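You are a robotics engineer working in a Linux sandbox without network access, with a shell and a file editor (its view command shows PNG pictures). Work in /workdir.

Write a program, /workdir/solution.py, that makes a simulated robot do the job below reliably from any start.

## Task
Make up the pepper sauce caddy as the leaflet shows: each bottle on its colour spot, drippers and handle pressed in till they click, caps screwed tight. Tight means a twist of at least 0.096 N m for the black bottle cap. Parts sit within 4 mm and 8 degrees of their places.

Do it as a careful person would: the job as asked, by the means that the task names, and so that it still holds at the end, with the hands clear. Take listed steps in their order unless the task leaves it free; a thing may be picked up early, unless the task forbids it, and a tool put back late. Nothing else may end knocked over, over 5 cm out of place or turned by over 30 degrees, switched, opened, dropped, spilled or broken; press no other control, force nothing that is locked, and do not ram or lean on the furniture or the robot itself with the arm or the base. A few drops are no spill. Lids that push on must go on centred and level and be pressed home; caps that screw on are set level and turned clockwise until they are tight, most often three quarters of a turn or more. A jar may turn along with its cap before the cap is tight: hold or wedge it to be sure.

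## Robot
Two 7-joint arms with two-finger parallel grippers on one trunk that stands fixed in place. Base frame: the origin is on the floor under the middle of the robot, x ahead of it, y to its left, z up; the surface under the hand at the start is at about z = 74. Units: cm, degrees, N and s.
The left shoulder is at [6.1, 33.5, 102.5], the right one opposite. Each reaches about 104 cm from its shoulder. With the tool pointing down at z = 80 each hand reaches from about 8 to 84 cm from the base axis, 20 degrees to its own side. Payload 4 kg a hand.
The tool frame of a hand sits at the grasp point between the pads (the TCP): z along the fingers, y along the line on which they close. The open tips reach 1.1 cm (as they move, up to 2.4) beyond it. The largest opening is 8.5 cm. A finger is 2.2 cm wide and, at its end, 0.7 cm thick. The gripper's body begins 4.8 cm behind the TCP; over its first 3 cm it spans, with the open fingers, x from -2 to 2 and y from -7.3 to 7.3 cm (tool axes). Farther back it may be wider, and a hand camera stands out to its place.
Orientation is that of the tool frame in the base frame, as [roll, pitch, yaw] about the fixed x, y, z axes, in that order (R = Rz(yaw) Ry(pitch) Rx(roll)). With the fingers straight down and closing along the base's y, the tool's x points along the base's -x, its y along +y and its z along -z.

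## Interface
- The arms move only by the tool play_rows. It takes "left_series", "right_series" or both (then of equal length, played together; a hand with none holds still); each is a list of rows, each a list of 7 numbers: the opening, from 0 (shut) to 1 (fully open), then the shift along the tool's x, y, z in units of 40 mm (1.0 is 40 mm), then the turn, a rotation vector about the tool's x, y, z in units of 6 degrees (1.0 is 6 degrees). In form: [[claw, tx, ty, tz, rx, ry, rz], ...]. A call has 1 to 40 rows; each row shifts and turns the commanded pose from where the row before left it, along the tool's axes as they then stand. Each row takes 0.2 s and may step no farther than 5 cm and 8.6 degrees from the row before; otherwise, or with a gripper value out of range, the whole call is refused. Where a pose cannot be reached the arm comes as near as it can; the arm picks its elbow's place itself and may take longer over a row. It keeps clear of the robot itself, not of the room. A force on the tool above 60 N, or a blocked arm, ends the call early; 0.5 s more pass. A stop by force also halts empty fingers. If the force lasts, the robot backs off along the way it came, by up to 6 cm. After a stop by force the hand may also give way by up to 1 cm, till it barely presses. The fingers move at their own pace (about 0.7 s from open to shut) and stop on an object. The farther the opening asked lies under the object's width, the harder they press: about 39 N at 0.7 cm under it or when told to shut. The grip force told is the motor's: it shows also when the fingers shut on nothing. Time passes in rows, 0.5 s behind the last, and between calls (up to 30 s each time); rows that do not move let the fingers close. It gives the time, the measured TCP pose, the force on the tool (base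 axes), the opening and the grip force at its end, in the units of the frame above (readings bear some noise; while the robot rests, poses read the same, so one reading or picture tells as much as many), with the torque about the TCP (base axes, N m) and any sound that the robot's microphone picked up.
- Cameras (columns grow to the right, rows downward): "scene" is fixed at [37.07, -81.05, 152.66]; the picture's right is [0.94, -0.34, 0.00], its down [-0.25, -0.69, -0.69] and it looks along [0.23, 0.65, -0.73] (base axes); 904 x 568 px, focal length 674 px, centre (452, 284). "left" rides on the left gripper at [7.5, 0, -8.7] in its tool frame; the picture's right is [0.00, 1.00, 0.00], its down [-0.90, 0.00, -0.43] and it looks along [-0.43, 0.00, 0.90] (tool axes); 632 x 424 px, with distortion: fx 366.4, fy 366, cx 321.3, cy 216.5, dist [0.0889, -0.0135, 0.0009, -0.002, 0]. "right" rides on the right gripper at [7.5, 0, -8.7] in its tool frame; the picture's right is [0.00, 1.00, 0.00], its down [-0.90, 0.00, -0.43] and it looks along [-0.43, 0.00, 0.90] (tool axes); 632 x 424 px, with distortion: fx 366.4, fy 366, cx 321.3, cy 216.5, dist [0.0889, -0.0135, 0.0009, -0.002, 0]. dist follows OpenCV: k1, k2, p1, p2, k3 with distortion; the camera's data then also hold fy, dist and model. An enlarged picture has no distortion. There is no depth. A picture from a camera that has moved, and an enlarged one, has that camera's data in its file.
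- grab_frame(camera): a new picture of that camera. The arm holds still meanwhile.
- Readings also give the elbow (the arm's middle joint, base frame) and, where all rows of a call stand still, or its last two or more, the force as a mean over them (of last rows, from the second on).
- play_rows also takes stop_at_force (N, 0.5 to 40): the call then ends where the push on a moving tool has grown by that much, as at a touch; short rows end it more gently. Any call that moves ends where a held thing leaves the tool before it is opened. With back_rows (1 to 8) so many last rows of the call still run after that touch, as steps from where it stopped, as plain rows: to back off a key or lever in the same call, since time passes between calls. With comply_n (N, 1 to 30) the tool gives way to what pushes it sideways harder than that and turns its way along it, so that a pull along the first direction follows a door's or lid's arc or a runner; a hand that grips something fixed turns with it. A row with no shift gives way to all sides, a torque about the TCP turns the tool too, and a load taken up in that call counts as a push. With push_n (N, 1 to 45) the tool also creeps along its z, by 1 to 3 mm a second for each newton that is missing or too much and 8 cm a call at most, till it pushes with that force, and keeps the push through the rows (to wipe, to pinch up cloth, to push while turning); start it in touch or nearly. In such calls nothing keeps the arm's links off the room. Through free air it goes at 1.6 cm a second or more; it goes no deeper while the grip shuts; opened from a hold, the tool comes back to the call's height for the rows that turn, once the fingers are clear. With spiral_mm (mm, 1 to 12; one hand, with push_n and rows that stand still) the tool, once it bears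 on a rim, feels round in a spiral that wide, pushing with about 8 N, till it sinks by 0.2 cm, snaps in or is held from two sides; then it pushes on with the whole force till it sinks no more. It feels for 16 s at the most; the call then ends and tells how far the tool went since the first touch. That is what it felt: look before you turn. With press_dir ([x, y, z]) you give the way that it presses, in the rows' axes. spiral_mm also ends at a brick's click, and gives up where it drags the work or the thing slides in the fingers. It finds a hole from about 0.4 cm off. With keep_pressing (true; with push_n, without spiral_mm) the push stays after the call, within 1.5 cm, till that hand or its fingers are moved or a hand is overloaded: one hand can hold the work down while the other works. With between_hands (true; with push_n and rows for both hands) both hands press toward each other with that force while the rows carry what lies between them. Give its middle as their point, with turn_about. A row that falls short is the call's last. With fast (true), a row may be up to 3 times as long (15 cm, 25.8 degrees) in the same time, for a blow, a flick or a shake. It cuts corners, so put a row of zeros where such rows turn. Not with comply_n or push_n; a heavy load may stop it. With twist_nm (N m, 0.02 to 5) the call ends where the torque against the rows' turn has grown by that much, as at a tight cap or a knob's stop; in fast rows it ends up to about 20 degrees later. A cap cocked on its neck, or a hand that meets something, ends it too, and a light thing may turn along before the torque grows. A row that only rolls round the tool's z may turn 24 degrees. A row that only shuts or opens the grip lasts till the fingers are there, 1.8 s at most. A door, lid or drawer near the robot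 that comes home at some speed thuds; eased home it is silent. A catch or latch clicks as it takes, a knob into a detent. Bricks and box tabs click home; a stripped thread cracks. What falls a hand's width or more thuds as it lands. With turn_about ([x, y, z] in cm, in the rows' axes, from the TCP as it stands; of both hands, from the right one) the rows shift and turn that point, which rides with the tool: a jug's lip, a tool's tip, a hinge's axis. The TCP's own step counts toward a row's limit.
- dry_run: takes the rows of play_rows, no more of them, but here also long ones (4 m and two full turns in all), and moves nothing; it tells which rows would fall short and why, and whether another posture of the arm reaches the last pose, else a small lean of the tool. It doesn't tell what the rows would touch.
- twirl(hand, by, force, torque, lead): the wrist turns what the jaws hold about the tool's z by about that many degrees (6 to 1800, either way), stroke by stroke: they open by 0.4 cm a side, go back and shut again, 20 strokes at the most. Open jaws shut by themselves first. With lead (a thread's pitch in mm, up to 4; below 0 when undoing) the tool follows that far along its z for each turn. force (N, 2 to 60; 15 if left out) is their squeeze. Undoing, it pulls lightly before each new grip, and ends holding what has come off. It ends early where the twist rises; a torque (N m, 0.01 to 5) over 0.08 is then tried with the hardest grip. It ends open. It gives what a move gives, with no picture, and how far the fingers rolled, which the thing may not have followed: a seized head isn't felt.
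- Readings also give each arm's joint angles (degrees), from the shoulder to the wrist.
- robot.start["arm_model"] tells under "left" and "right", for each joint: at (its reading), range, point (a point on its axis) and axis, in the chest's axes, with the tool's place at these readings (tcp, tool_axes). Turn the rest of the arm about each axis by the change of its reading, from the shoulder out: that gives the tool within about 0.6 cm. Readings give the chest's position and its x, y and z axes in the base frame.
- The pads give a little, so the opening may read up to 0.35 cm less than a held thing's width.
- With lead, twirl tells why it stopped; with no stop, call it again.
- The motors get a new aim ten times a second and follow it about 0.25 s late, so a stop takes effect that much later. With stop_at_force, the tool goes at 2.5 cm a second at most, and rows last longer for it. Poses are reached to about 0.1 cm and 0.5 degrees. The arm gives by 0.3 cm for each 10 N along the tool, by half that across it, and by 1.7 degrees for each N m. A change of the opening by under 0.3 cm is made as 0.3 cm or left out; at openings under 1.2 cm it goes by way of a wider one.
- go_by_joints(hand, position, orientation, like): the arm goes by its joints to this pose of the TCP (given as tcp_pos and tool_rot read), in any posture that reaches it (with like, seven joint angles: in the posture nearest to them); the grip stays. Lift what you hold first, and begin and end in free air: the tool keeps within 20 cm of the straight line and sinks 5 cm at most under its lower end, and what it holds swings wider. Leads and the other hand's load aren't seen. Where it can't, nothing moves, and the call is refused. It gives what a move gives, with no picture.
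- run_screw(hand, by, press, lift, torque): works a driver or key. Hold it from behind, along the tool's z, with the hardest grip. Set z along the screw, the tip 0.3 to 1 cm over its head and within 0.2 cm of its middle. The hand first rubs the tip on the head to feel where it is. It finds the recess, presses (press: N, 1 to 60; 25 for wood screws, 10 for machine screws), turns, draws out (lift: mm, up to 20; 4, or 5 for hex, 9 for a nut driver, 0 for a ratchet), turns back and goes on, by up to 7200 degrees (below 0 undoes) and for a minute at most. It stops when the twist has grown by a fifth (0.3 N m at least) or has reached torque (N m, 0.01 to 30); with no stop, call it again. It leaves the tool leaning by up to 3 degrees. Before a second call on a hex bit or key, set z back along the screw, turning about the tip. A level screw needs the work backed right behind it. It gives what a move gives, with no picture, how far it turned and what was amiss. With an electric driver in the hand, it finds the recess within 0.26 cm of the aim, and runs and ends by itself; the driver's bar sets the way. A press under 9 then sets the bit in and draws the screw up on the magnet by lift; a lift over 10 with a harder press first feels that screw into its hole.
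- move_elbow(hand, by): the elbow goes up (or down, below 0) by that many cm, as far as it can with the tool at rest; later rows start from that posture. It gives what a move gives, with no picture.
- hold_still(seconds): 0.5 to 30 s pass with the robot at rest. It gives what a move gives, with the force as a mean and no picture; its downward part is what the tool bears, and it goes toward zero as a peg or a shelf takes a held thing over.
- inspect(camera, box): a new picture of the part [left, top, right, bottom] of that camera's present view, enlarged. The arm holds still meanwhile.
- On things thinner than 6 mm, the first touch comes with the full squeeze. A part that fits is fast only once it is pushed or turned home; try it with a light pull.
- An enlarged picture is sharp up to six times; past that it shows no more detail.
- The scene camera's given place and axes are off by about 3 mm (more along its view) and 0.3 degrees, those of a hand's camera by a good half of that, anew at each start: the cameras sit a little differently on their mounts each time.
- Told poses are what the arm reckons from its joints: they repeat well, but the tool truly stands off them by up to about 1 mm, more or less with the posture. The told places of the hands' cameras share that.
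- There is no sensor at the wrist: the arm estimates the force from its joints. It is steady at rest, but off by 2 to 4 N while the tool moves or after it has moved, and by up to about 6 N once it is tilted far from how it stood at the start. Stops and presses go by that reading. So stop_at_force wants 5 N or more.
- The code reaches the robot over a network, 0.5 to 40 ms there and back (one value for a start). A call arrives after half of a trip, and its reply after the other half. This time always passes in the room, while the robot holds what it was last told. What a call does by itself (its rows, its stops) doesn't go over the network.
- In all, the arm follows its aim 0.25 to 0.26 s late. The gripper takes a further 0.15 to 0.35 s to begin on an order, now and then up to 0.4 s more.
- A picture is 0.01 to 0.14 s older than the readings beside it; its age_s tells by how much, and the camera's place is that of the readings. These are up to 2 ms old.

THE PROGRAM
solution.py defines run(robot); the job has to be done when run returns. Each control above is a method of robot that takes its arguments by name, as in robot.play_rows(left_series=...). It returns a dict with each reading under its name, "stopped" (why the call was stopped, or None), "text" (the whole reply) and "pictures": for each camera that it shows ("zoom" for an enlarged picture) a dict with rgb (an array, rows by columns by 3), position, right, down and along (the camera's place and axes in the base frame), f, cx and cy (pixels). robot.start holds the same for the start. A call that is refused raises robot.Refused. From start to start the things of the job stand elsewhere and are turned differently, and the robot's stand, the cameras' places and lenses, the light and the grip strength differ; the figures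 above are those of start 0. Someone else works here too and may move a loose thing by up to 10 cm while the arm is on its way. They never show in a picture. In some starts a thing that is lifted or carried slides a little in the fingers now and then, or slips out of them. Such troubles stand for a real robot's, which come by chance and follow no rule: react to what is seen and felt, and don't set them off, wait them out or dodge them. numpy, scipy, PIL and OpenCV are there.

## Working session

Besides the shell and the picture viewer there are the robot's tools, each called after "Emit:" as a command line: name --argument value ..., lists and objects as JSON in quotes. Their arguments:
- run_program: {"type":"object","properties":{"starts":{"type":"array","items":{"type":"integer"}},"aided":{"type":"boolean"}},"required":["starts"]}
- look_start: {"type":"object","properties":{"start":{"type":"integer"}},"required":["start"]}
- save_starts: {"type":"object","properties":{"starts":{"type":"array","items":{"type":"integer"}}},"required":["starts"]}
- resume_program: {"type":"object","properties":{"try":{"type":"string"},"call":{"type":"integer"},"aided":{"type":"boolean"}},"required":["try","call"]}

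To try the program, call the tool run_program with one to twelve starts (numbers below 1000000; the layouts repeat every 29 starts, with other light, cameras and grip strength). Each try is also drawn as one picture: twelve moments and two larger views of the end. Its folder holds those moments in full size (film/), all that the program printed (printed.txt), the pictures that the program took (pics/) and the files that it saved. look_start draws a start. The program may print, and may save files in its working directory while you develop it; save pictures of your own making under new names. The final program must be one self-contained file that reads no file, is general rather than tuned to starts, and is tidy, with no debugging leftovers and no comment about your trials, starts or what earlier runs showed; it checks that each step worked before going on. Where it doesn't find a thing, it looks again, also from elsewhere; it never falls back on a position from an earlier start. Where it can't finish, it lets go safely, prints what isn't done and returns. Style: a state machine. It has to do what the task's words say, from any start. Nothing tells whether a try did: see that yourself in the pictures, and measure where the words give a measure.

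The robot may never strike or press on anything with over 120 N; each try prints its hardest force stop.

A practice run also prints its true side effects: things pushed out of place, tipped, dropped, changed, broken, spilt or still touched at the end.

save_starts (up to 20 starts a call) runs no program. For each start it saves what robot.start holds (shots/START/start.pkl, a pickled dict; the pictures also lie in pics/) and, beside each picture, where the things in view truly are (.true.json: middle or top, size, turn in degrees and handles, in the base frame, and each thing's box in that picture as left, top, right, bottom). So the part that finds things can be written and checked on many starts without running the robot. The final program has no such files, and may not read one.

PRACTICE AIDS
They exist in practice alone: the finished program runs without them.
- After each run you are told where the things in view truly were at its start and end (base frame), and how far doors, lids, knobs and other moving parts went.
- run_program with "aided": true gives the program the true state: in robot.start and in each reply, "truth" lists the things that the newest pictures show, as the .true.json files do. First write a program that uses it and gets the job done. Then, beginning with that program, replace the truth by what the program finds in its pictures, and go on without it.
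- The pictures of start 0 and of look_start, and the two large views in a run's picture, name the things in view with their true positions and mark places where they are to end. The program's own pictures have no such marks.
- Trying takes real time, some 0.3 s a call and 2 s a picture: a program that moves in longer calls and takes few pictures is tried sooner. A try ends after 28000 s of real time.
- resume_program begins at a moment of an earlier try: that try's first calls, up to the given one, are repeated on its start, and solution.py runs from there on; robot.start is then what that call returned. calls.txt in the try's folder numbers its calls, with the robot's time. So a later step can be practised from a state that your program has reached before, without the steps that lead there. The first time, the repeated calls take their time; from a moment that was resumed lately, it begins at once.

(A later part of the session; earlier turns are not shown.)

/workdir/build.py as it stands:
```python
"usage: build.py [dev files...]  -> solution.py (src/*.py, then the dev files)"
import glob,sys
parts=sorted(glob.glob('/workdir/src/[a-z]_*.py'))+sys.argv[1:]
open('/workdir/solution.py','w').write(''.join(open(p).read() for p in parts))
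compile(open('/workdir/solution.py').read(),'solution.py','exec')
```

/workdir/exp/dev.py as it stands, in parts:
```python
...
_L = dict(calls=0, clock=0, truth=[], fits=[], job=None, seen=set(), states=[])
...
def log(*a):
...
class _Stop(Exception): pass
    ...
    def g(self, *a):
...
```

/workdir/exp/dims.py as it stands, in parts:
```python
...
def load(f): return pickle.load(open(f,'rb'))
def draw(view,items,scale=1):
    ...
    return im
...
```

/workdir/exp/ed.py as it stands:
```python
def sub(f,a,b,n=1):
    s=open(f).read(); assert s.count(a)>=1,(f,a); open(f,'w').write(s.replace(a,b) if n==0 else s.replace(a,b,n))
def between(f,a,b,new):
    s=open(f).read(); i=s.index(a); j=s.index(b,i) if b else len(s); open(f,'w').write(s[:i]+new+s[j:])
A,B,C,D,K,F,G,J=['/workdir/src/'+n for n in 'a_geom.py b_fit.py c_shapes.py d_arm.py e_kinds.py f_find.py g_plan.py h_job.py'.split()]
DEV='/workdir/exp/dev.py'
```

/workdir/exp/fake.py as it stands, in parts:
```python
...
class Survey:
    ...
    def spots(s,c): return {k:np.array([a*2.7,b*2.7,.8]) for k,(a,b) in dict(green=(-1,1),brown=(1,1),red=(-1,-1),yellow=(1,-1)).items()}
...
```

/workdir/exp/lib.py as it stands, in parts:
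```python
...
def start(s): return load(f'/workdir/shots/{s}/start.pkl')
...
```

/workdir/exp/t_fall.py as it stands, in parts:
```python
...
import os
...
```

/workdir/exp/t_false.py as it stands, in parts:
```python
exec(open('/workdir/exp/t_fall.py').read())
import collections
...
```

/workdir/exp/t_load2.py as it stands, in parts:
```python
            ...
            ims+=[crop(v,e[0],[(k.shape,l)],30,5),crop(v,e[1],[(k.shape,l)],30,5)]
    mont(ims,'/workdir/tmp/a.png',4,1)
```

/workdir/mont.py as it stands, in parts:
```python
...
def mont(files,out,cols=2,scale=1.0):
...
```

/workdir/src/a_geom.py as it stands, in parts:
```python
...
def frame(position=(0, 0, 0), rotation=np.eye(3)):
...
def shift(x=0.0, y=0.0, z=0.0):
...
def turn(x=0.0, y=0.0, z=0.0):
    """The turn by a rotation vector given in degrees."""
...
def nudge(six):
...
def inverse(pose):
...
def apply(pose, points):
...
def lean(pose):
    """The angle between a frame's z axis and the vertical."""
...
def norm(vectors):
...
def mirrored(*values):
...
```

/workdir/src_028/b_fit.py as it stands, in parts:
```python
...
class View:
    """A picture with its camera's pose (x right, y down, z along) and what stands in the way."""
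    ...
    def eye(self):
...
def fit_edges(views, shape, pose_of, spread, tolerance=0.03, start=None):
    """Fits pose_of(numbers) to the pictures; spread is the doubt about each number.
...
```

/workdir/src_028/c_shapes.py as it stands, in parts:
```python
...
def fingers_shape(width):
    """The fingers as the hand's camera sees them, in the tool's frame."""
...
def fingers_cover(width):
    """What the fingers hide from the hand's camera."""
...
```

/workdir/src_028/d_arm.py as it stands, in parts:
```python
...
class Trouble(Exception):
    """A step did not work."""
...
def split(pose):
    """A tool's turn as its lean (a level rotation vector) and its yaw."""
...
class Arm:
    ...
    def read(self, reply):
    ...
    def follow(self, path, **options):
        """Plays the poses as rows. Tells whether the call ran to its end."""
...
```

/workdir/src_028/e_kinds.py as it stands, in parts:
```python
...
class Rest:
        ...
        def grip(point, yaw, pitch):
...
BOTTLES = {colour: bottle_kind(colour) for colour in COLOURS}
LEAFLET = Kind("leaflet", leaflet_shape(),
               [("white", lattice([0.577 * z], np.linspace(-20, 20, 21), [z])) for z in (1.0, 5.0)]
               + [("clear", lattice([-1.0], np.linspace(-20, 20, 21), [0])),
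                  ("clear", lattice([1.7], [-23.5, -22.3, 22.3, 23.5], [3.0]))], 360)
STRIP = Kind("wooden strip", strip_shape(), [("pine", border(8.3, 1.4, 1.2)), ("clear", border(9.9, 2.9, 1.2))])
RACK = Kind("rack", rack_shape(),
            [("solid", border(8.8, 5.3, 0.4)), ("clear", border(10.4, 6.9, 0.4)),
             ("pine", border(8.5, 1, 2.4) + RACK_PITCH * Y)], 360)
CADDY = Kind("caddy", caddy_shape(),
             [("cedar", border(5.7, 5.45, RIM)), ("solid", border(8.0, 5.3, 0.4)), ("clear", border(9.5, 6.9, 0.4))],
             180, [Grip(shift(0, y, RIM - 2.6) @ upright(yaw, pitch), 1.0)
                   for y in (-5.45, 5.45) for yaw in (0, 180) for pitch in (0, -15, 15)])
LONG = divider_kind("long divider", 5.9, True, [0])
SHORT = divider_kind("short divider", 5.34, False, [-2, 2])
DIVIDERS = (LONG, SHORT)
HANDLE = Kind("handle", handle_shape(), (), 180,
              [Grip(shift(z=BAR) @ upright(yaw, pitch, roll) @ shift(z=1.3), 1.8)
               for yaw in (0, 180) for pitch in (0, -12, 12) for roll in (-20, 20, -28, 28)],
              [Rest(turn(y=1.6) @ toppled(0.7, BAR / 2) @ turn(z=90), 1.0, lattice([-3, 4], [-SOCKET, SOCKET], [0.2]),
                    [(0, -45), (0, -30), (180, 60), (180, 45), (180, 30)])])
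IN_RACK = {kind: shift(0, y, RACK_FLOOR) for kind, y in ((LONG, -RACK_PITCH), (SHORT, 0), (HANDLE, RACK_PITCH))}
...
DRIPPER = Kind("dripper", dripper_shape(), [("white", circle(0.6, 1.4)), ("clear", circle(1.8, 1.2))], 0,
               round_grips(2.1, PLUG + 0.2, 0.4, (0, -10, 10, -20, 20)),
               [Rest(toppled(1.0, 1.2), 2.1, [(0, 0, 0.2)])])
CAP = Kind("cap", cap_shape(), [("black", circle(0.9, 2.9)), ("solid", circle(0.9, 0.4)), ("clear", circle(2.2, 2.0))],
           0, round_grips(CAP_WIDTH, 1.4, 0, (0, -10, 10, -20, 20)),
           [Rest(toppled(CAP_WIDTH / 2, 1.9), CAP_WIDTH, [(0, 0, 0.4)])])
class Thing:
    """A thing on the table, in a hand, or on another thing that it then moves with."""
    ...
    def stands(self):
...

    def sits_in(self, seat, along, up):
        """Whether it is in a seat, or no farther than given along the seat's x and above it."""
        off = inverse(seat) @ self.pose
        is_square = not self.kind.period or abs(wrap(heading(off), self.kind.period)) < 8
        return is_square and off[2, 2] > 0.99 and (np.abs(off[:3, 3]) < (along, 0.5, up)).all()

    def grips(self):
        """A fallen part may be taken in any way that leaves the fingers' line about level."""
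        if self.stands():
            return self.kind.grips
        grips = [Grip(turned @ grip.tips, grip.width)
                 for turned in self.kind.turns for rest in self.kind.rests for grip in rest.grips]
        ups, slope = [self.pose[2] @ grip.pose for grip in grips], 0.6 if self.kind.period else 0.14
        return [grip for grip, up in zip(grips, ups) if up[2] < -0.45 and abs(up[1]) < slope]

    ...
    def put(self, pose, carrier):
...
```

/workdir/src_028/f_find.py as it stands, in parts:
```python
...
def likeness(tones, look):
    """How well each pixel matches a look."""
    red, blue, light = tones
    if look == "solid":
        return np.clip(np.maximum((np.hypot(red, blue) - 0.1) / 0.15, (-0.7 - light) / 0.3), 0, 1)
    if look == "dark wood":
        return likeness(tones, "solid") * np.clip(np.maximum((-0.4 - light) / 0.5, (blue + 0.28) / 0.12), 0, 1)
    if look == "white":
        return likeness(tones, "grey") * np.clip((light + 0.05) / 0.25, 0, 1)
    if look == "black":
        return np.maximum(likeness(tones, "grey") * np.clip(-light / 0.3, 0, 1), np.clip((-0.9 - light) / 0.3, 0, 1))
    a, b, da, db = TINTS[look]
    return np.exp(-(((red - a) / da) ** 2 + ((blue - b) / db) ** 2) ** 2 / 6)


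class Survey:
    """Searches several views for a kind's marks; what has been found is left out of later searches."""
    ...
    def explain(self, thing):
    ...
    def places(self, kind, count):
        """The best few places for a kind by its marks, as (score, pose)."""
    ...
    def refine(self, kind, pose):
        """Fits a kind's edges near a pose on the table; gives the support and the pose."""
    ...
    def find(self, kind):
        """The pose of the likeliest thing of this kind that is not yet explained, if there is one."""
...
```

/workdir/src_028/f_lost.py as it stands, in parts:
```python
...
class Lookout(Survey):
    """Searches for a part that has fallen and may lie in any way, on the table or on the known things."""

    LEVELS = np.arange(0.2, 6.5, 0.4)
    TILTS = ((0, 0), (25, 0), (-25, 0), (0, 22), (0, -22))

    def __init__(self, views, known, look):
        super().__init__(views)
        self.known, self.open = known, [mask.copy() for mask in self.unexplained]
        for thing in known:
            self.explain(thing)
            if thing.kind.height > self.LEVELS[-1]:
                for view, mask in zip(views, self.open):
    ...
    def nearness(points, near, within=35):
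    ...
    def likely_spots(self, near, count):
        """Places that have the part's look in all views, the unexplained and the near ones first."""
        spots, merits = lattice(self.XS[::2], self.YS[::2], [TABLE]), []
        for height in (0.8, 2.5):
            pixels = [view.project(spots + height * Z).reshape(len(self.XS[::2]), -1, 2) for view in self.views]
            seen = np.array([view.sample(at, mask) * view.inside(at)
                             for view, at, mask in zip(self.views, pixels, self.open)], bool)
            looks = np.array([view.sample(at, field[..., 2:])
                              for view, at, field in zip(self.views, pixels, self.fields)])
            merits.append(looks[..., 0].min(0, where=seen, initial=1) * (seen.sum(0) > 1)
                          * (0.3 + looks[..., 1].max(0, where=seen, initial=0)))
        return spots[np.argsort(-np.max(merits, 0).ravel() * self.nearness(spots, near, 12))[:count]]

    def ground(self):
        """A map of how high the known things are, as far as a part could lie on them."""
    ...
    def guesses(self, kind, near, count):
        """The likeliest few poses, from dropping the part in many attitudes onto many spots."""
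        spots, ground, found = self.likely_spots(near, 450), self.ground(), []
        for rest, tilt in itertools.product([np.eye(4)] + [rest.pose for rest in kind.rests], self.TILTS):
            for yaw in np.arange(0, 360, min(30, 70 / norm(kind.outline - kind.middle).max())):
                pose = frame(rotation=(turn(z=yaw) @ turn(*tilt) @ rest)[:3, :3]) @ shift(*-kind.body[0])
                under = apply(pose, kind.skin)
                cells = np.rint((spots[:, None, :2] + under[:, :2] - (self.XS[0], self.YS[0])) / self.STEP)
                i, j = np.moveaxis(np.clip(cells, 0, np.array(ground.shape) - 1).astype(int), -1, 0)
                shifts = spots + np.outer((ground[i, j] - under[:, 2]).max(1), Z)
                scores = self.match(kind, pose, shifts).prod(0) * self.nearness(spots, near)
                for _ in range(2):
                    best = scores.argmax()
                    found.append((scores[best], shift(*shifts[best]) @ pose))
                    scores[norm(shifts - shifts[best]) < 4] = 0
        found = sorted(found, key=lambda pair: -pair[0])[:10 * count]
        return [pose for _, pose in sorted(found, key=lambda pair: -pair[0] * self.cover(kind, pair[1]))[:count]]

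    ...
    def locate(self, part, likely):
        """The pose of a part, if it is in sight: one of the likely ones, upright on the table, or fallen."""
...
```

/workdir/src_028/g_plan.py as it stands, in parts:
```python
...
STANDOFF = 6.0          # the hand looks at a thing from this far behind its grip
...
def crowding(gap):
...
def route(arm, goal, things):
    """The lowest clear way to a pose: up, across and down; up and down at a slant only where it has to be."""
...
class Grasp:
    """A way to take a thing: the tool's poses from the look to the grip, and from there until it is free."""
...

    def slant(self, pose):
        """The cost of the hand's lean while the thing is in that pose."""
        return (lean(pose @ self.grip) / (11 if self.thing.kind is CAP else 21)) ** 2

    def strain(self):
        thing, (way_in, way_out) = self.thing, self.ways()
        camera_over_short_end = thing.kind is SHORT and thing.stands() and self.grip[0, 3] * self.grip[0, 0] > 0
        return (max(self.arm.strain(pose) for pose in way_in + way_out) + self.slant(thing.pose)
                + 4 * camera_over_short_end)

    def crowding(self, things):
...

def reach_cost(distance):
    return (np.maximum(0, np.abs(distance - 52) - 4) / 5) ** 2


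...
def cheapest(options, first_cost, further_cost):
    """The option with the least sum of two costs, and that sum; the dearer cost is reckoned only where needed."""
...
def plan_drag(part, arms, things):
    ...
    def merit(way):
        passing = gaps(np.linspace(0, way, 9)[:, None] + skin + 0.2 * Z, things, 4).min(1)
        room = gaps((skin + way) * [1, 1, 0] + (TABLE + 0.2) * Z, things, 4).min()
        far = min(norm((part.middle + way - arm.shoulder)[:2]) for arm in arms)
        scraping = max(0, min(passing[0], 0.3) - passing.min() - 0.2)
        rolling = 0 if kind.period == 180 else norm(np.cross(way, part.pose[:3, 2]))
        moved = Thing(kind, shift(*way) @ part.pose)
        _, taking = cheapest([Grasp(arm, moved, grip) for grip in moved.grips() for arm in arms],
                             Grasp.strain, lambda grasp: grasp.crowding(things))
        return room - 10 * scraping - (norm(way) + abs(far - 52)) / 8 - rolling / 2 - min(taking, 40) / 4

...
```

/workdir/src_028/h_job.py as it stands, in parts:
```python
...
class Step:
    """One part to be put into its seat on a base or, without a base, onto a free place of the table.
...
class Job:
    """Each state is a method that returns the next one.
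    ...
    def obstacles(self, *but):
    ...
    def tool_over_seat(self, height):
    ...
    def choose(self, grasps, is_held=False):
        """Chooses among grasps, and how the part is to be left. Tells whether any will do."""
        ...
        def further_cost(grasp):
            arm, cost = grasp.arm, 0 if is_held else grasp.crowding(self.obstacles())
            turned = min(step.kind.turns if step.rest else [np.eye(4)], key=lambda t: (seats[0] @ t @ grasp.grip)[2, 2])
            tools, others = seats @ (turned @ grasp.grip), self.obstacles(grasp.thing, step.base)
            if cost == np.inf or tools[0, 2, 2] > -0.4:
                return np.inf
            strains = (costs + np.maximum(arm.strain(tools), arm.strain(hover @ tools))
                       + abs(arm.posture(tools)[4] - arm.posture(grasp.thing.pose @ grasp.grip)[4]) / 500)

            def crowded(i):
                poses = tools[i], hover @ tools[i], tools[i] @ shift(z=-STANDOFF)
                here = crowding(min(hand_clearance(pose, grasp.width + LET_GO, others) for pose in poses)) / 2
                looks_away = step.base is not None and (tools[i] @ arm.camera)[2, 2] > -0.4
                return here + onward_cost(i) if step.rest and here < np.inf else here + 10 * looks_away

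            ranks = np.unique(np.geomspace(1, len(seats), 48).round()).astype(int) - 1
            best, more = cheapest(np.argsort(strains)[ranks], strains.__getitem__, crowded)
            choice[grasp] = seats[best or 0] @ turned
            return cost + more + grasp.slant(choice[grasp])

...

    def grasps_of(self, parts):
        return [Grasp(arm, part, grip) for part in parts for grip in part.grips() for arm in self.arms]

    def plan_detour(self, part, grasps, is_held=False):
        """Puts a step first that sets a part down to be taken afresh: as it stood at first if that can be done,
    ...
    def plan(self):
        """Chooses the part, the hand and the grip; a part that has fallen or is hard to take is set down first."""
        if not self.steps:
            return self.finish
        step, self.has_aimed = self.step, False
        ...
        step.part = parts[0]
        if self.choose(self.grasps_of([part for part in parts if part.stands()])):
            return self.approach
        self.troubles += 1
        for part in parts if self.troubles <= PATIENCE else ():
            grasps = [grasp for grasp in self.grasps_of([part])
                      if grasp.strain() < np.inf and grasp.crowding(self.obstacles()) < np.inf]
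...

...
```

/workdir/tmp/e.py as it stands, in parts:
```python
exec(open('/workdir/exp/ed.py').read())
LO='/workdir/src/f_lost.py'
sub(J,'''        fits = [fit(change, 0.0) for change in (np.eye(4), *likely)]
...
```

```bash
cd /workdir; cat exp/dims.py | head -40; cat > exp/replay.py <<'EOF'
"offline views from an unaided run's saved pictures"
exec(open('/workdir/exp/t_fall.py').read())
def pic(run,name):
    d=json.load(open(f'/workdir/runs/{run}/pics/{name}.json')); d['rgb']=np.array(Image.open(f'/workdir/runs/{run}/pics/{name}.png').convert('RGB')); return d
CAM=frame((7.5,0,-8.7),Rotation.from_matrix(np.array([[0,1,0],[-0.9,0,-0.43],[-0.43,0,0.9]]).T).as_matrix())
def mount_of(run,side):
    view=View(pic(run,'000_'+side))
    fits=[fit_edges([view],fingers_shape(8.5),lambda n:view.told@inverse(CAM@nudge(n)),[0.17,0.17,0.25,0.17,0.17,0.17],0.02,[*g,0,0,0]) for g in [0*Z,*mirrored(0.2,0.2,0.35)]]
    return nudge(max(fits,key=lambda f:f[1])[0])
def views_of(run,names,mounts):
    out=[]
    for n in names:
        v=View(pic(run,n),mounts[n.split('_')[1]]); v.blockers.append((fingers_cover(8.5),v.told@inverse(CAM),0.15)); out.append(v)
    return out
def wide(run): return sorted(os.path.basename(p)[:-4] for p in glob.glob(f'/workdir/runs/{run}/pics/*.png') if 'zoom' not in p and 'scene' not in p)
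def surveyed(views,verbose=False):
    survey,things=Survey(views),[]
    for kind in [LEAFLET, CADDY, RACK, STRIP, *list(BOTTLES.values())[::-1]] + [CAP] * 4 + [DRIPPER] * 4:
        pose=survey.find(kind)
        if verbose: print(kind.name,[(round(s,2),p[:2,3]) for s,p in survey.places(kind,2)],None if pose is None else (pose[:2,3],round(survey.refine(kind,pose)[0],2)))
        if pose is None: continue
        found=[Thing(kind,pose)]
        if kind is RACK: found+=[Thing(p,h,found[0]) for p,h in IN_RACK.items()]
        for t in found: survey.explain(t)
        things+=found
    return things
EOF
cat > exp/t_24.py <<'EOF'
exec(open('/workdir/exp/replay.py').read())
run='029_start24'; M={s:mount_of(run,s) for s in ('left','right')}; W=wide(run); print(W)
ts=surveyed(views_of(run,W[:10],M))
cad=ts[1]; cad.put(shift(39.9,9.9,74)@turn(z=150),None)
[t for t in ts if t.kind is LONG][0].put(cad.pose@shift(z=.8),cad)
rack=ts[2]; t=[t for t in ts if t.kind is SHORT][0]
t.put(rack.pose@shift(z=3.5)@turn(x=22),None)
views=views_of(run,W[10:14],M)
L=Lookout(views,[x for x in ts if x is not t],'dark wood'); r0=L.rate
def rate(kind,pose,*a):
    x=r0(kind,pose,*a); f=lambda p:(apply(inverse(rack.pose)@p,kind.middle),(inverse(rack.pose)@p)[:3,2])
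    print(*f(pose),'->',*f(x[1]),round(x[0],3)); return x
L.rate=rate
p=L.locate(t,[rack.pose@IN_RACK[SHORT]]); print(p)
pickle.dump(p,open('tmp/p24.pkl','wb'))
mont([draw(v,[(SHORT.shape,p),(RACK.shape,rack.pose)]) for v in views],'/workdir/tmp/a.png',2,1)
EOF
timeout 550 python3 exp/t_24.py
```

```text
"offline: fit dimensions + pose + camera mount together"
import pickle
from scipy.optimize import least_squares
def load(f): return pickle.load(open(f,'rb'))
def draw(view,items,scale=1):
    im=np.ascontiguousarray(view.rgb.astype(np.uint8))
    if scale!=1: im=cv2.resize(im,None,fx=scale,fy=scale,interpolation=cv2.INTER_CUBIC)
    for shape,pose in items:
        eye=apply(inverse(pose),view.eye); l,_=shape.edges(eye); P=apply(pose,l)
        k=view.sees(P)&~shape.hides(l,eye)
        for u in (view.project(P[k])+.5)*scale-.5: cv2.circle(im,(int(u[0]*16),int(u[1]*16)),12,(255,0,255),-1,cv2.LINE_AA,4)
    return im
class FixedShape(Shape):
    "same number of samples whatever the dimensions"
    counts=[]; k=0
    def _along(s,a,b):
        C=FixedShape.counts
        if FixedShape.k>=len(C): C.append(max(1,int(norm(b-a)/s.spacing)))
        n=C[FixedShape.k]; FixedShape.k+=1
        return a+np.outer((np.arange(n)+1)/(n+1),b-a)
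    def ring(s,centre,radius,u=X,v=Y):
        an=np.linspace(0,2*np.pi,36,endpoint=False)[:,None]
        s._add(centre+radius*(np.cos(an)*u+np.sin(an)*v),np.cos(an)*v-np.sin(an)*u)
def dimfit(views,build,dims,free,pose_fn,spans=(.3,.2,.12,.08,.08),mount=True,tol=.03,perview=0.0,sig={}):
    "build(d,cls)->shape ; pose_fn(d,i)->pose ; mount params m0..m5"
    d=dict(dims); FixedShape.counts=[]
    free=list(free)
    if mount:
        for i in range(6): d.setdefault(f'm{i}',0.); free.append(f'm{i}'); sig={**sig,f'm{i}':.25}
    if perview:
        for j in range(len(views)):
            for i in range(3): d.setdefault(f'v{j}_{i}',0.); free.append(f'v{j}_{i}'); sig={**sig,f'v{j}_{i}':perview}
    d0=dict(d)
    def mk(d): FixedShape.k=0; return build(d,FixedShape)
    def setv(d):
        for j,v in enumerate(views):
            if 'm0' in d: v.pose=shift(*[d.get(f'v{j}_{i}',0) for i in range(3)])@v.told@nudge([d[f'm{i}'] for i in range(6)])
    for span in spans:
        setv(d); sh=mk(d); obs=[]
        for j,v in enumerate(views):
['000_left', '000_right', '003_right', '007_right', '011_right', '016_left', '020_left', '023_left', '027_left', '031_left', '114_left', '117_left', '121_left', '124_left', '129_left', '132_left', '137_left', '140_left', '146_right', '152_left', '161_right', '164_right', '167_right', '174_left', '177_left', '180_left', '183_left', '187_left', '193_left', '196_left', '203_right', '209_left', '214_left', '217_left', '220_left', '226_right', '230_right', '234_right', '237_right', '240_right']
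[0.  0.  2.6] [0. 0. 1.] -> [ 0.03 -0.49  2.51] [0.   0.06 1.  ] 0.005
[-0.33  1.5   2.57] [-0.    0.42 -0.91] -> [-0.14  2.12  2.74] [ 0.07  0.46 -0.89] 0.029
[-0.22  0.92  2.57] [ 0.   -0.42  0.91] -> [-0.11  0.78  3.08] [-0.01 -0.55  0.83] 0.048
[-0.49  1.    2.57] [-0.01 -0.42  0.91] -> [-0.11  0.78  3.08] [-0.01 -0.55  0.83] 0.047
[0.13 1.35 2.57] [ 0.01  0.42 -0.91] -> [-0.02  1.13  1.96] [ 0.    0.46 -0.89] 0.033
[ 8.12 34.51  1.3 ] [-0.    0.91 -0.42] -> [ 8.22 34.77  1.07] [-0.08  0.85 -0.52] 0.039
[-0.27  0.99  4.22] [ 0.09  0.41 -0.91] -> [-0.21  1.32  4.05] [ 0.01  0.58 -0.82] 0.024
[ 8.51 34.78  1.3 ] [ 0.19  0.89 -0.42] -> [ 9.39 34.86  0.84] [ 0.01  0.84 -0.54] 0.046
[-20.39  38.16   2.38] [-0.59  0.8   0.  ] -> [-20.62  37.98   2.3 ] [-0.58  0.81 -0.03] 0.008
[-0.74  0.72  4.22] [-0.1  -0.41  0.91] -> [-0.36  0.64  4.32] [-0.02 -0.47  0.88] 0.017
[-1.23  0.31  3.8 ] [0. 0. 1.] -> [-1.55 -0.45  3.81] [-0.15 -0.03  0.99] 0.004
[-18.72  39.02   1.3 ] [-0.    0.91 -0.42] -> [-18.95  38.49   1.04] [-0.02  0.87 -0.49] 0.041
[ 7.24 33.54  2.38] [-0.59  0.8   0.  ] -> [ 6.47 33.97  2.49] [-0.62  0.79 -0.03] 0.019
[ 7.45 34.01  2.38] [-0.41  0.91  0.  ] -> [ 6.95 34.45  2.27] [-0.53  0.85 -0.01] 0.018
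[-1.2   0.64  3.77] [ 0.08 -0.41  0.91] -> [-0.98  1.    3.82] [ 0.02 -0.57  0.82] 0.023
[-0.55  0.38  3.77] [-0.09  0.41 -0.91] -> [-0.57  0.96  3.89] [ 0.01  0.55 -0.84] 0.028
[0.57 0.73 4.22] [-0.08  0.41 -0.91] -> [0.02 0.98 4.29] [-0.09  0.53 -0.84] 0.016
[-0.11  0.78  3.08] [-0.01 -0.55  0.83] -> [-0.11  0.78  3.09] [-0.01 -0.55  0.83] 0.047
[-0.11  0.78  3.08] [ 0.01  0.55 -0.83] -> [-0.12  0.78  3.07] [ 0.    0.55 -0.83] 0.042
[-0.11  0.78  3.08] [-0.01 -0.55  0.83] -> [-0.06  0.81  2.96] [-0.05 -0.6   0.8 ] 0.015
[-0.11  0.78  3.08] [-0.01 -0.55  0.83] -> [-0.11  0.99  2.98] [-0.04 -0.69  0.72] 0.025
[[ 0.14  0.82 -0.55 74.6 ]
 [-0.99  0.13 -0.07 18.98]
 [ 0.01  0.55  0.83 75.25]
 [ 0.    0.    0.    1.  ]]
```

View /workdir/tmp/a.png

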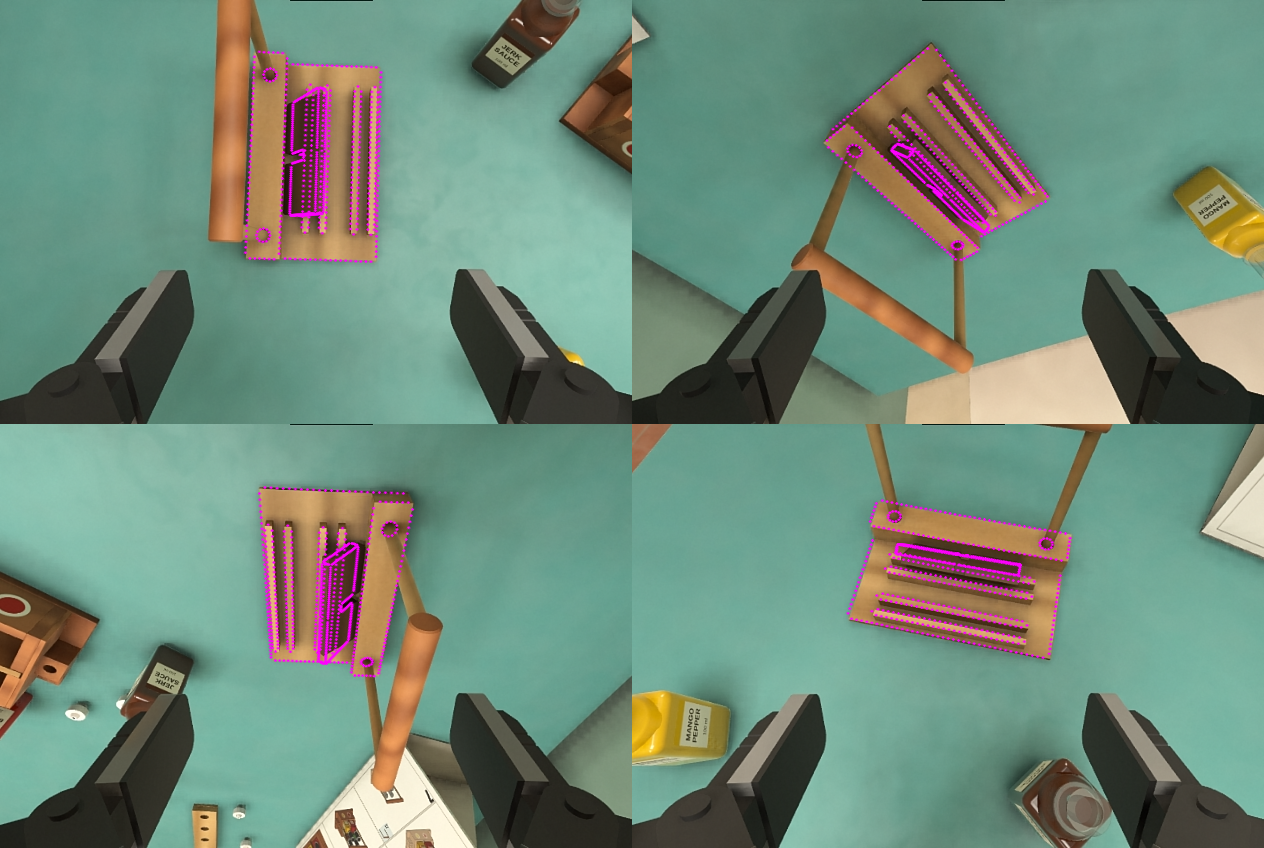

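```bash
cd /workdir; for f in runs/0*/log.txt; do grep -H -B3 "TROUBLE.*slipped" $f | grep -v FORCED | cut -c1-200 | sed 's/runs.//; s/.log.txt//' | grep -v "^--" | grep "take\|left the tool\|slipped" | sed 's/off \[.*| stopped/stopped/; s/(.*//' | tr '\n' '~' | sed 's/~[0-9]*_start[0-9]*[-:]/ ~ /g'; grep -q "TROUBLE.*slipped" $f && echo; done; echo; ls runs | grep -c . ; grep -h "TROUBLE" runs/02[1-8]*/log.txt | sed 's/.*TROUBLE //; s/[0-9.]* cm//' | sort | uniq -c | sort -rn | head -40
```

```text
011_start0-[74 144s]      play_rows {} stopped in row 5  ~ [74 144s] TROUBLE the brown bottle slipped out of the fingers ~ [88 170s]      play_rows {} stopped in row 5  ~ [88 170s] TROUBLE the brown bottle slipped out of the fingers~
011_start10-[126 220s]      play_rows {} stopped in row 5  ~ [126 220s] TROUBLE the red bottle slipped out of the fingers~
011_start14-[365 844s]      play_rows {} stopped in row 5  ~ [365 844s] TROUBLE the handle slipped out of the fingers~
011_start6-[144 225s]      play_rows {} stopped in row 5  ~ [144 225s] TROUBLE the yellow bottle slipped out of the fingers~
011_start8-[80 153s] take w 2.2 F [-0.3  0.1 -0.8] ~ [81 154s]      play_rows {} stopped in row 4  ~ [81 154s] TROUBLE the brown bottle slipped out of the fingers~
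014_start34-[42 108s]      play_rows {} stopped in row 5  ~ [42 108s] TROUBLE the brown bottle slipped out of the fingers~
020_start59-[149 221s] take w 2.18 g 38.9 F [ 0.  -1.4 -3.3] ~ [151 223s]      play_rows {} stopped in row 4  ~ [151 223s] TROUBLE the yellow bottle slipped out of the fingers~
021_start67-[227 430s] take w 2.21 g 34.7 F [ 0.1 -1.6 -3.4] ~ [229 432s]      play_rows {} stopped in row 4  ~ [229 432s] TROUBLE the green bottle slipped out of the fingers ~ [403 792s]      play_rows {} stopped in row 3  ~ [403 792s] TROUBLE the handle slipped out of the fingers~
021_start69-[122 245s]      play_rows {} stopped in row 10  ~ [122 245s] TROUBLE the brown bottle slipped out of the fingers ~ [240 487s] take w 2.2 g 32.5 F [ 1.2  1.6 -4.1] ~ [242 488s]      play_rows {} stopped in row 4  ~ [242 488s] TROUBLE the green bottle slipped out of the fingers~
024_start69-[273 514s] take w 2.08 g 26.1 F [ 0.4 -0.4 -1. ] ~ [275 516s]      play_rows {} stopped in row 7  ~ [275 516s] TROUBLE the dripper slipped out of the fingers ~
024_start87-[624 1500s]      play_rows {} stopped in row 10  ~ [624 1500s] TROUBLE the handle slipped out of the fingers ~
025_start146-[223 339s] take w 2.04 g 37.3 F [-0.8 -1.7 -2.8] ~ [225 342s]      play_rows {} stopped in row 8  ~ [225 342s] TROUBLE the dripper slipped out of the fingers ~
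026_start177-[265 382s] take w 2.08 g 31.0 F [0.6 0.  0. ] ~ [267 384s]      play_rows {} stopped in row 6  ~ [267 384s] TROUBLE the dripper slipped out of the fingers ~
026_start179-[258 388s]      play_rows {} stopped in row 6  ~ [258 388s] TROUBLE the dripper slipped out of the fingers ~
027_start203-[138 212s]      play_rows {} stopped in row 5  ~ [138 212s] TROUBLE the yellow bottle slipped out of the fingers ~
027_start206-[261 373s] take w 2.08 g 28.4 F [0.1 1.9 1.4] ~ [263 374s]      play_rows {} stopped in row 5  ~ [263 374s] TROUBLE the dripper slipped out of the fingers ~
028_start241-[143 223s]      play_rows {} stopped in row 6  ~ [143 223s] TROUBLE the yellow bottle slipped out of the fingers ~
028_start244-[170 288s]      play_rows {} stopped in row 6  ~ [170 288s] TROUBLE the red bottle slipped out of the fingers ~

152
     14 the handle is not plain to see in the fingers 
     13 the rack is not where it was 
     12 the handle is not plain to see in the fingers
      9 the dripper is not where it was 
      9 the caddy is not where it was 
      8 the right arm fell short by  and 0 degrees
      7 the long divider was dropped
      7 the long divider does not sit in its place
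      6 the short divider has swung in the fingers 
      6 the handle was dropped
      6 the handle is not where it was 
      6 the fingers closed to  on the dripper 
      6 the cap was dropped 
      5 the yellow bottle was dropped
      5 the short divider was dropped 
      5 the handle was dropped 
      5 the fingers closed to  on the short divider
      5 the fingers closed to  on the cap 
      5 the dripper was dropped 
      5 the dripper slipped out of the fingers 
      5 the cap is not where it was 
      4 the green bottle was dropped
      4 no clear grip on the long divider
      3 the way is out of the right arm's reach
      3 the short divider was dropped
      3 the short divider is not where it was 
      3 the short divider does not go in 
      3 the long divider was dropped 
      3 the handle lies out of reach 
      3 the brown bottle was dropped
      2 the yellow bottle slipped out of the fingers 
      2 the handle is not where it was
      2 the green bottle slipped out of the fingers
      2 the dripper was dropped
      2 no clear grip on the short divider
      1 the short divider lies out of reach 
      1 the short divider has swung in the fingers
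      1 the right arm fell short by  and 3 degrees
      1 the red bottle slipped out of the fingers 
      1 the rack is not where it was
```

```bash
cd /workdir; cat > tmp/e1.py <<'EOF'
exec(open('/workdir/exp/ed.py').read())
L='/workdir/src/f_lost.py'
sub(L,'''        spots, ground, found = self.likely_spots(near, 450), self.ground(), []
        for rest, tilt in itertools.product([np.eye(4)] + [rest.pose for rest in kind.rests], self.TILTS):
            for yaw in np.arange(0, 360, min(30, 70 / norm(kind.outline - kind.middle).max())):
                pose = frame(rotation=(turn(z=yaw) @ turn(*tilt) @ rest)[:3, :3]) @ shift(*-kind.body[0])
''','''        spots, ground, found = self.likely_spots(near, 450), self.ground(), []
        attitudes = [turn(*tilt) @ rest for rest in [np.eye(4)] + [r.pose for r in kind.rests] for tilt in self.TILTS]
        for attitude in attitudes + [turn(x=45)] * (kind in DIVIDERS):
            for yaw in np.arange(0, 360, min(30, 70 / norm(kind.outline - kind.middle).max())):
                pose = frame(rotation=(turn(z=yaw) @ attitude)[:3, :3]) @ shift(*-kind.body[0])
''')
EOF
python3 tmp/e1.py; timeout 550 python3 exp/t_24.py
```

```text
['000_left', '000_right', '003_right', '007_right', '011_right', '016_left', '020_left', '023_left', '027_left', '031_left', '114_left', '117_left', '121_left', '124_left', '129_left', '132_left', '137_left', '140_left', '146_right', '152_left', '161_right', '164_right', '167_right', '174_left', '177_left', '180_left', '183_left', '187_left', '193_left', '196_left', '203_right', '209_left', '214_left', '217_left', '220_left', '226_right', '230_right', '234_right', '237_right', '240_right']
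[0.  0.  2.6] [0. 0. 1.] -> [ 0.03 -0.49  2.51] [0.   0.06 1.  ] 0.005
[-0.33  1.5   2.57] [-0.    0.42 -0.91] -> [-0.14  2.12  2.74] [ 0.07  0.46 -0.89] 0.029
[-0.22  0.92  2.57] [ 0.   -0.42  0.91] -> [-0.11  0.78  3.08] [-0.01 -0.55  0.83] 0.048
[0.69 0.99 2.24] [ 0.   -0.71  0.71] -> [0.05 1.15 1.97] [ 0.01 -0.76  0.65] 0.089
[-0.49  1.    2.57] [-0.01 -0.42  0.91] -> [-0.11  0.78  3.08] [-0.01 -0.55  0.83] 0.047
[0.13 1.35 2.57] [ 0.01  0.42 -0.91] -> [-0.02  1.13  1.96] [ 0.    0.46 -0.89] 0.033
[ 8.12 34.51  1.3 ] [-0.    0.91 -0.42] -> [ 8.22 34.77  1.07] [-0.08  0.85 -0.52] 0.039
[-0.27  0.99  4.22] [ 0.09  0.41 -0.91] -> [-0.21  1.32  4.05] [ 0.01  0.58 -0.82] 0.024
[ 8.51 34.78  1.3 ] [ 0.19  0.89 -0.42] -> [ 9.39 34.86  0.84] [ 0.01  0.84 -0.54] 0.046
[-20.39  38.16   2.38] [-0.59  0.8   0.  ] -> [-20.62  37.98   2.3 ] [-0.58  0.81 -0.03] 0.008
[-0.74  0.72  4.22] [-0.1  -0.41  0.91] -> [-0.36  0.64  4.32] [-0.02 -0.47  0.88] 0.017
[-1.23  0.31  3.8 ] [0. 0. 1.] -> [-1.55 -0.45  3.81] [-0.15 -0.03  0.99] 0.004
[-18.72  39.02   1.3 ] [-0.    0.91 -0.42] -> [-18.95  38.49   1.04] [-0.02  0.87 -0.49] 0.041
[ 7.24 33.54  2.38] [-0.59  0.8   0.  ] -> [ 6.47 33.97  2.49] [-0.62  0.79 -0.03] 0.019
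[ 7.45 34.01  2.38] [-0.41  0.91  0.  ] -> [ 6.95 34.45  2.27] [-0.53  0.85 -0.01] 0.018
[-1.2   0.64  3.77] [ 0.08 -0.41  0.91] -> [-0.98  1.    3.82] [ 0.02 -0.57  0.82] 0.023
[-0.55  0.38  3.77] [-0.09  0.41 -0.91] -> [-0.57  0.96  3.89] [ 0.01  0.55 -0.84] 0.028
[0.05 1.15 1.97] [ 0.01 -0.76  0.65] -> [0.05 1.15 1.97] [ 0.01 -0.76  0.65] 0.089
[0.05 1.15 1.97] [-0.01  0.76 -0.65] -> [0.05 1.15 1.98] [-0.    0.76 -0.65] 0.066
[0.05 1.15 1.97] [ 0.01 -0.76  0.65] -> [0.05 1.15 1.97] [ 0.   -0.76  0.65] 0.089
[0.05 1.15 1.97] [ 0.01 -0.76  0.65] -> [0.12 1.03 1.83] [-0.03 -0.79  0.62] 0.042
[[ 0.14  0.65 -0.75 75.43]
 [-0.99  0.09 -0.11 18.96]
 [-0.    0.76  0.65 74.53]
 [ 0.    0.    0.    1.  ]]
```

```bash
cd /workdir; cat > tmp/e2.py <<'EOF'
exec(open('/workdir/exp/ed.py').read())
L='/workdir/src/f_lost.py'
sub(L,'''    LEVELS = np.arange(0.2, 6.5, 0.4)
''','''    FARTHEST = 100.0        # beyond this x no hand reaches the table
    LEVELS = np.arange(0.2, 6.5, 0.4)
''')
sub(L,'''        return spots[np.argsort(-np.max(merits, 0).ravel() * self.nearness(spots, near, 12))[:count]]
''','''        merits = np.max(merits, 0).ravel() * self.nearness(spots, near, 12) * (spots[:, 0] < self.FARTHEST)
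        return spots[np.argsort(-merits)[:count]]
''')
sub(K,'''    def sits_in(self, seat, along, up):''','''    def is_on_edge(self):
        """Whether it is a loose divider that stands on its foot, or leans on something from there."""
        return self.kind in DIVIDERS and self.carrier is None and self.pose[2, 2] > 0.3 > abs(self.pose[2, 0])

    def sits_in(self, seat, along, up):''')
sub(K,'''        if self.stands():
            return self.kind.grips
''','''        if self.stands() or self.is_on_edge():
            return self.kind.grips
''')
sub(G,'''def reach_cost(distance):''','''class Tipping(Grasp):
    """A way to take a divider that is on edge: one finger first tips it about its foot to the slope of the hand."""

    SLOPES = (0, -12, 12, -22, 22, -32, 32, -42, 42)

    def __init__(self, arm, thing, grip, slope):
        super().__init__(arm, thing, grip)
        self.slope = slope

    @property
    def angle(self):
        return self.slope - np.degrees(np.arctan2(*self.thing.pose[2, 1:3]))

    def is_like(self, other):
        return super().is_like(other) and getattr(other, "slope", 0) == self.slope

    def ways(self):
        pose, tip, higher = self.thing.pose, turn(x=self.angle), min(0.6, abs(self.angle) / 30)
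        meeting = pose @ shift(z=3.9) @ tip @ shift(z=higher - 3.9) @ self.grip
        return ([meeting @ shift(z=-STANDOFF), meeting, pose @ tip @ self.grip],
                [pose @ tip @ shift(z=3.0 + abs(self.slope) / 20) @ self.grip])

    def strain(self):
        return super().strain() + (self.angle / 18) ** 2 if abs(self.angle) < 55 else np.inf


def grasps_of(parts, arms):
    return [grasp for part in parts for grip in part.grips() for arm in arms
            for grasp in ([Tipping(arm, part, grip, slope) for slope in Tipping.SLOPES] if part.is_on_edge() else
                          [Grasp(arm, part, grip)])]


def reach_cost(distance):''')
sub(G,'''    def slant(self, pose):
        """The cost of the hand's lean while the thing is in that pose."""
        return (lean(pose @ self.grip) / (11 if self.thing.kind is CAP else 21)) ** 2
''','''    def slant(self, tool):
        """The cost of the hand's lean."""
        return (lean(tool) / (11 if self.thing.kind is CAP else 21)) ** 2
''')
sub(G,'''        camera_over_short_end = thing.kind is SHORT and thing.stands() and self.grip[0, 3] * self.grip[0, 0] > 0
        return (max(self.arm.strain(pose) for pose in way_in + way_out) + self.slant(thing.pose)
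''','''        camera_over_short_end = thing.kind is SHORT and self.grip[2, 2] < -0.9 and self.grip[0, 3] * self.grip[0, 0] > 0
        return (max(self.arm.strain(pose) for pose in way_in + way_out) + self.slant(way_in[-1])
''')
sub(G,'''        _, taking = cheapest([Grasp(arm, moved, grip) for grip in moved.grips() for arm in arms],
                             Grasp.strain, lambda grasp: grasp.crowding(things))
''','''        _, taking = cheapest(grasps_of([moved], arms), lambda g: g.strain(), lambda g: g.crowding(things))
''')
sub(J,"grasp.slant(choice[grasp])","grasp.slant(choice[grasp] @ grasp.grip)")
sub(J,'''    def grasps_of(self, parts):
        return [Grasp(arm, part, grip) for part in parts for grip in part.grips() for arm in self.arms]

''','')
sub(J,"self.choose(self.grasps_of([part for part in parts if part.stands()]))","self.choose(grasps_of([part for part in parts if part.stands() or part.is_on_edge()], self.arms))")
sub(J,"self.grasps_of([part])","grasps_of([part], self.arms)")
EOF
python3 tmp/e2.py; awk 'length>120{print FILENAME": "FNR}' src/*.py; grep -n "grasps_of\|slant" src/*.py exp/fake.py exp/dev.py; sed -n 1,60p exp/fake.py
```

```text
src/g_plan.py:76:    """The lowest clear way to a pose: up, across and down; up and down at a slant only where it has to be."""
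src/g_plan.py:134:    def slant(self, tool):
src/g_plan.py:141:        return (max(self.arm.strain(pose) for pose in way_in + way_out) + self.slant(way_in[-1])
src/g_plan.py:186:def grasps_of(parts, arms):
src/g_plan.py:285:        _, taking = cheapest(grasps_of([moved], arms), lambda g: g.strain(), lambda g: g.crowding(things))
src/h_job.py:305:            return cost + more + grasp.slant(choice[grasp] @ grasp.grip)
src/h_job.py:366:        if self.choose(grasps_of([part for part in parts if part.stands() or part.is_on_edge()], self.arms)):
src/h_job.py:370:            grasps = [grasp for grasp in grasps_of([part], self.arms)
"kinematic dry run of the planner on true layouts (no pictures, no physics)"
exec(open('/workdir/exp/lib.py').read())
import time
NAME={'gift caddy':CADDY,'short dark divider':RACK,'dripper rack':STRIP,'white dripper':DRIPPER,'black bottle cap':CAP,**{c+' sauce bottle':BOTTLES[c] for c in COLOURS}}
LEAF={0:(86,-21,16),1:(89,-17,-5),2:(88,-2,17),3:(83,-7,-12),4:(87,-6,6),5:(87,-14,-3),6:(86,-15,13),7:(79,-16,-6),9:(93,-8,-1),11:(83,-2,-15),12:(84,-4,-11),13:(90,6,3)}
class R: 
    class Refused(Exception): pass
ROWS=[0]
def follow(a,path,**o):
    ROWS[0]+=len(path)+2.5
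    for p,q in zip([a.aim]+path,path):
        d=inverse(p)@q; assert norm(d[:3,3])<5 and norm(rotation_vector(d))<8.6,(norm(d[:3,3]),norm(rotation_vector(d)))
    tw=[a.posture(p) for p in path]
    if max(t[0] for t in tw)>a.reach+.6 or max(t[3] for t in tw)>113 or (max(abs(t[4]) for t in tw[2:]+[tw[-1]])>150 and ROWS[0]>130): print('   ! path',np.abs(tw).max(0))
    a.aim=a.pose=path[-1]; a.joints=[0,20,0,80,0,80,-a.roll_sense*a.posture(a.pose)[4]]
    a.clicks+=("push_n" in o); a.twist+=.1; a.stopped=None; a.width=a.opening if not a.held else a.held_width; return "twist_nm" not in o
Arm.can_follow=lambda a,p:True; Arm.follow=follow; Arm.unwind=lambda a,p:None; Arm.calibrate=lambda a:None; Arm.twist=0; Arm.look=lambda a,p=None:None; Arm.call=lambda *a,**k:None
def so(a,w): a.opening=w; a.width=max(w,J.grasp.width)
Arm.set_opening=so
Job.sight=lambda j,t,s,p=None,likely=():(1,t.pose); Job.sight_load=lambda j,w=0:(1,j.arm.held.local)
class Survey:
    def __init__(s,v): pass
    def explain(s,t): pass
    def find(s,k):
        if k is LEAFLET: x,y,a=LEAF.get(S,(88,-10,0)); return shift(x,y,74)@turn(z=a)
        for t in TR:
            if NAME.get(t['name']) is k: TR.remove(t); p=tpose(t); p[2,3]=74; return p
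        if k is STRIP: return shift(65,-37,74)@turn(z=90)
    def spots(s,c): return {k:np.array([a*2.7,b*2.7,.8]) for k,(a,b) in dict(green=(-1,1),brown=(1,1),red=(-1,-1),yellow=(1,-1)).items()}
op=Job.plan
def plan(j):
    t=time.time(); r=op(j)
    if j.steps:
        g=j.grasp; OUT.append(f"{j.step.kind.name[:3]}:{g.arm.side[0]}{lean(g.grip):.0f}/{g.strain():.1f}/{g.crowding(j.obstacles()):.1f}"+(f"({time.time()-t:.0f}s)" if time.time()-t>3 else '')+(f"->{j.seat[:2,3]}" if j.step.kind is CADDY else ''))
    return r
Job.plan=plan
for S in map(int,sys.argv[1:]):
    r=R(); r.start=start(S); TR=survey_views(S)[1] if S in SURV else truth(S); OUT=[]; ROWS[0]=0
    J=Job(r); t0=time.time(); J.run(); print(S,' '.join(OUT),f'rows {ROWS[0]*.2:.0f}s cpu {time.time()-t0:.0f}')
```

```bash
cd /workdir; cat > tmp/e3.py <<'EOF'
exec(open('/workdir/exp/ed.py').read())
sub(K,'''    def sits_in(self, seat, along, up):''','''    def is_top_up(self):
        return self.stands() or self.is_on_edge()

    def sits_in(self, seat, along, up):''')
sub(K,"        if self.stands() or self.is_on_edge():\n","        if self.is_top_up():\n")
sub(J,"if part.stands() or part.is_on_edge()]","if part.is_top_up()]")
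sub(G,"thing.kind is SHORT and self.grip[2, 2] < -0.9 and","thing.kind is SHORT and thing.is_top_up() and")
EOF
python3 tmp/e3.py; awk 'length>120{print FILENAME": "FNR}' src/*.py
cat > exp/drop3.py <<'EOF'

# ---- development only: forced drops at a row counted from the start of the lift
def DROP(job, step): return None
_go = Arm.go
def go(self, path, **o):
    job = _L["job"]
    if not self.held or job.step.is_detour or _L["state"] not in ("take", "carry"): return _go(self, path, **o)
    step = job.step
    if not hasattr(step, "drop_at"): step.drop_at = DROP(job, step)
    k = step.drop_at
    if k is None: return _go(self, path, **o)
    if k > len(path):
        step.drop_at -= len(path); return _go(self, path, **o)
    step.drop_at = None
    self.follow(path[:k])
    part = self.held; self.opening = self.width + 0.7; self.held = None
    self.follow(path[k:k + 1] + [(path[k:k + 1] or [self.aim])[0]])
    part.put(self.pose @ part.local, None)
    log("FORCED DROP", _L["state"], k, "of", len(path), "at", part.pose[:3, 3])
    raise Trouble(f"the {part.kind.name} was dropped")
Arm.go = go
_init = Job.__init__
def _ji(self, robot):
    global _RNG
    _RNG = np.random.default_rng(int(robot.start["pictures"]["scene"]["rgb"][::7, ::7].sum() % 9973)); _init(self, robot)
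Job.__init__ = _ji
EOF
cat > exp/d_div.py <<'EOF'
ONLY = lambda s: s.kind in (CADDY, LONG, SHORT)
def DROP(job, step):
    if step.kind is LONG: return int(_RNG.integers(2, 9)) if _RNG.random() < 0.5 else None
    if step.kind is SHORT: return int(_RNG.integers(5, 14))
EOF
cat > exp/t_tip.py <<'EOF'
exec(open('/workdir/exp/lib.py').read())
import time
class R: 
    class Refused(Exception): pass
r=R(); r.start=start(0); Arm.calibrate=lambda a:None
J=Job(r)
for rp in (shift(72.6,18.5,74)@turn(z=-82),shift(62,25,74)@turn(z=-120),shift(79,24,74)@turn(z=-60)):
  rack=Thing(RACK,rp); h=Thing(HANDLE,IN_RACK[HANDLE],rack); cad=Thing(CADDY,shift(42,0,74))
  for name,loc in dict(b=shift(0,2.8,.7)@turn(x=50),b2=shift(0,2.2,.6)@turn(x=30),e=shift(0,1.6,.5)@turn(x=-25),f=shift(0,2,.4),c1=shift(0,-1.5,.7)@turn(x=50),c2=shift(0,-3,.7)@turn(x=-50),free=shift(0,-12,0)).items():
    t=Thing(SHORT,rp@loc); J.things=[rack,h,cad,t]; J.steps=[Step('s',SHORT,cad,shift(z=.8)@turn(z=90),4.4,2)]; J.grasp=None
    t0=time.time(); ok=J.choose(grasps_of([t],J.arms)); g=J.grasp
    print(name,ok and (g.arm.side,g.slope,round(g.angle),round(g.strain(),1),round(g.crowding(J.things),1)),round(time.time()-t0,1))
    if ok:
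        a=g.arm; a.aim=a.pose=g.ways()[1][-1]; a.held=t; a.width=.8; a.opening=0; t.put(a.pose@inverse(g.grip),a); J.arm=a
        try: print('   route',len(route(a,J.tool_over_seat(7),J.obstacles())))
        except Trouble as e: print(e)
        a.held=None
EOF
timeout 550 python3 exp/t_tip.py
```

```text
b ('right', 32, -18, np.float64(3.6), np.float64(3.8)) 0.3
   route 17
b2 ('right', 32, 2, np.float64(2.5), np.float64(2.8)) 0.4
   route 17
e False 0.4
f ('right', 32, 32, np.float64(6.2), np.float64(4.9)) 0.5
   route 17
c1 ('right', 22, -28, np.float64(4.4), np.float64(1.9)) 0.3
   route 16
c2 False 0.2
free ('right', 12, 12, np.float64(0.8), np.float64(0.0)) 0.3
   route 13
b ('right', 32, -18, np.float64(4.8), np.float64(4.4)) 0.3
   route 16
b2 ('left', 22, -8, np.float64(2.2), np.float64(2.5)) 0.3
   route 36
e False 0.5
f ('left', 32, 32, np.float64(14.5), np.float64(4.9)) 0.6
   route 35
c1 ('left', 12, -38, np.float64(5.1), np.float64(1.3)) 0.3
   route 34
c2 False 0.4
free ('left', 0, 0, np.float64(0.3), np.float64(0.0)) 0.3
   route 16
b ('left', 32, -18, np.float64(3.6), np.float64(3.8)) 0.3
   route 19
b2 ('left', 22, -8, np.float64(1.3), np.float64(3.1)) 0.3
   route 19
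e False 0.3
f ('left', 32, 32, np.float64(5.7), np.float64(4.9)) 0.4
   route 19
c1 ('left', 22, -28, np.float64(3.5), np.float64(1.9)) 0.3
   route 18
c2 False 0.2
free ('left', 0, 0, np.float64(0.0), np.float64(0.0)) 0.3
   route 16
```

```bash
cd /workdir; python3 build.py exp/dev.py exp/drop3.py exp/d_div.py
```

```text
(no output)
```

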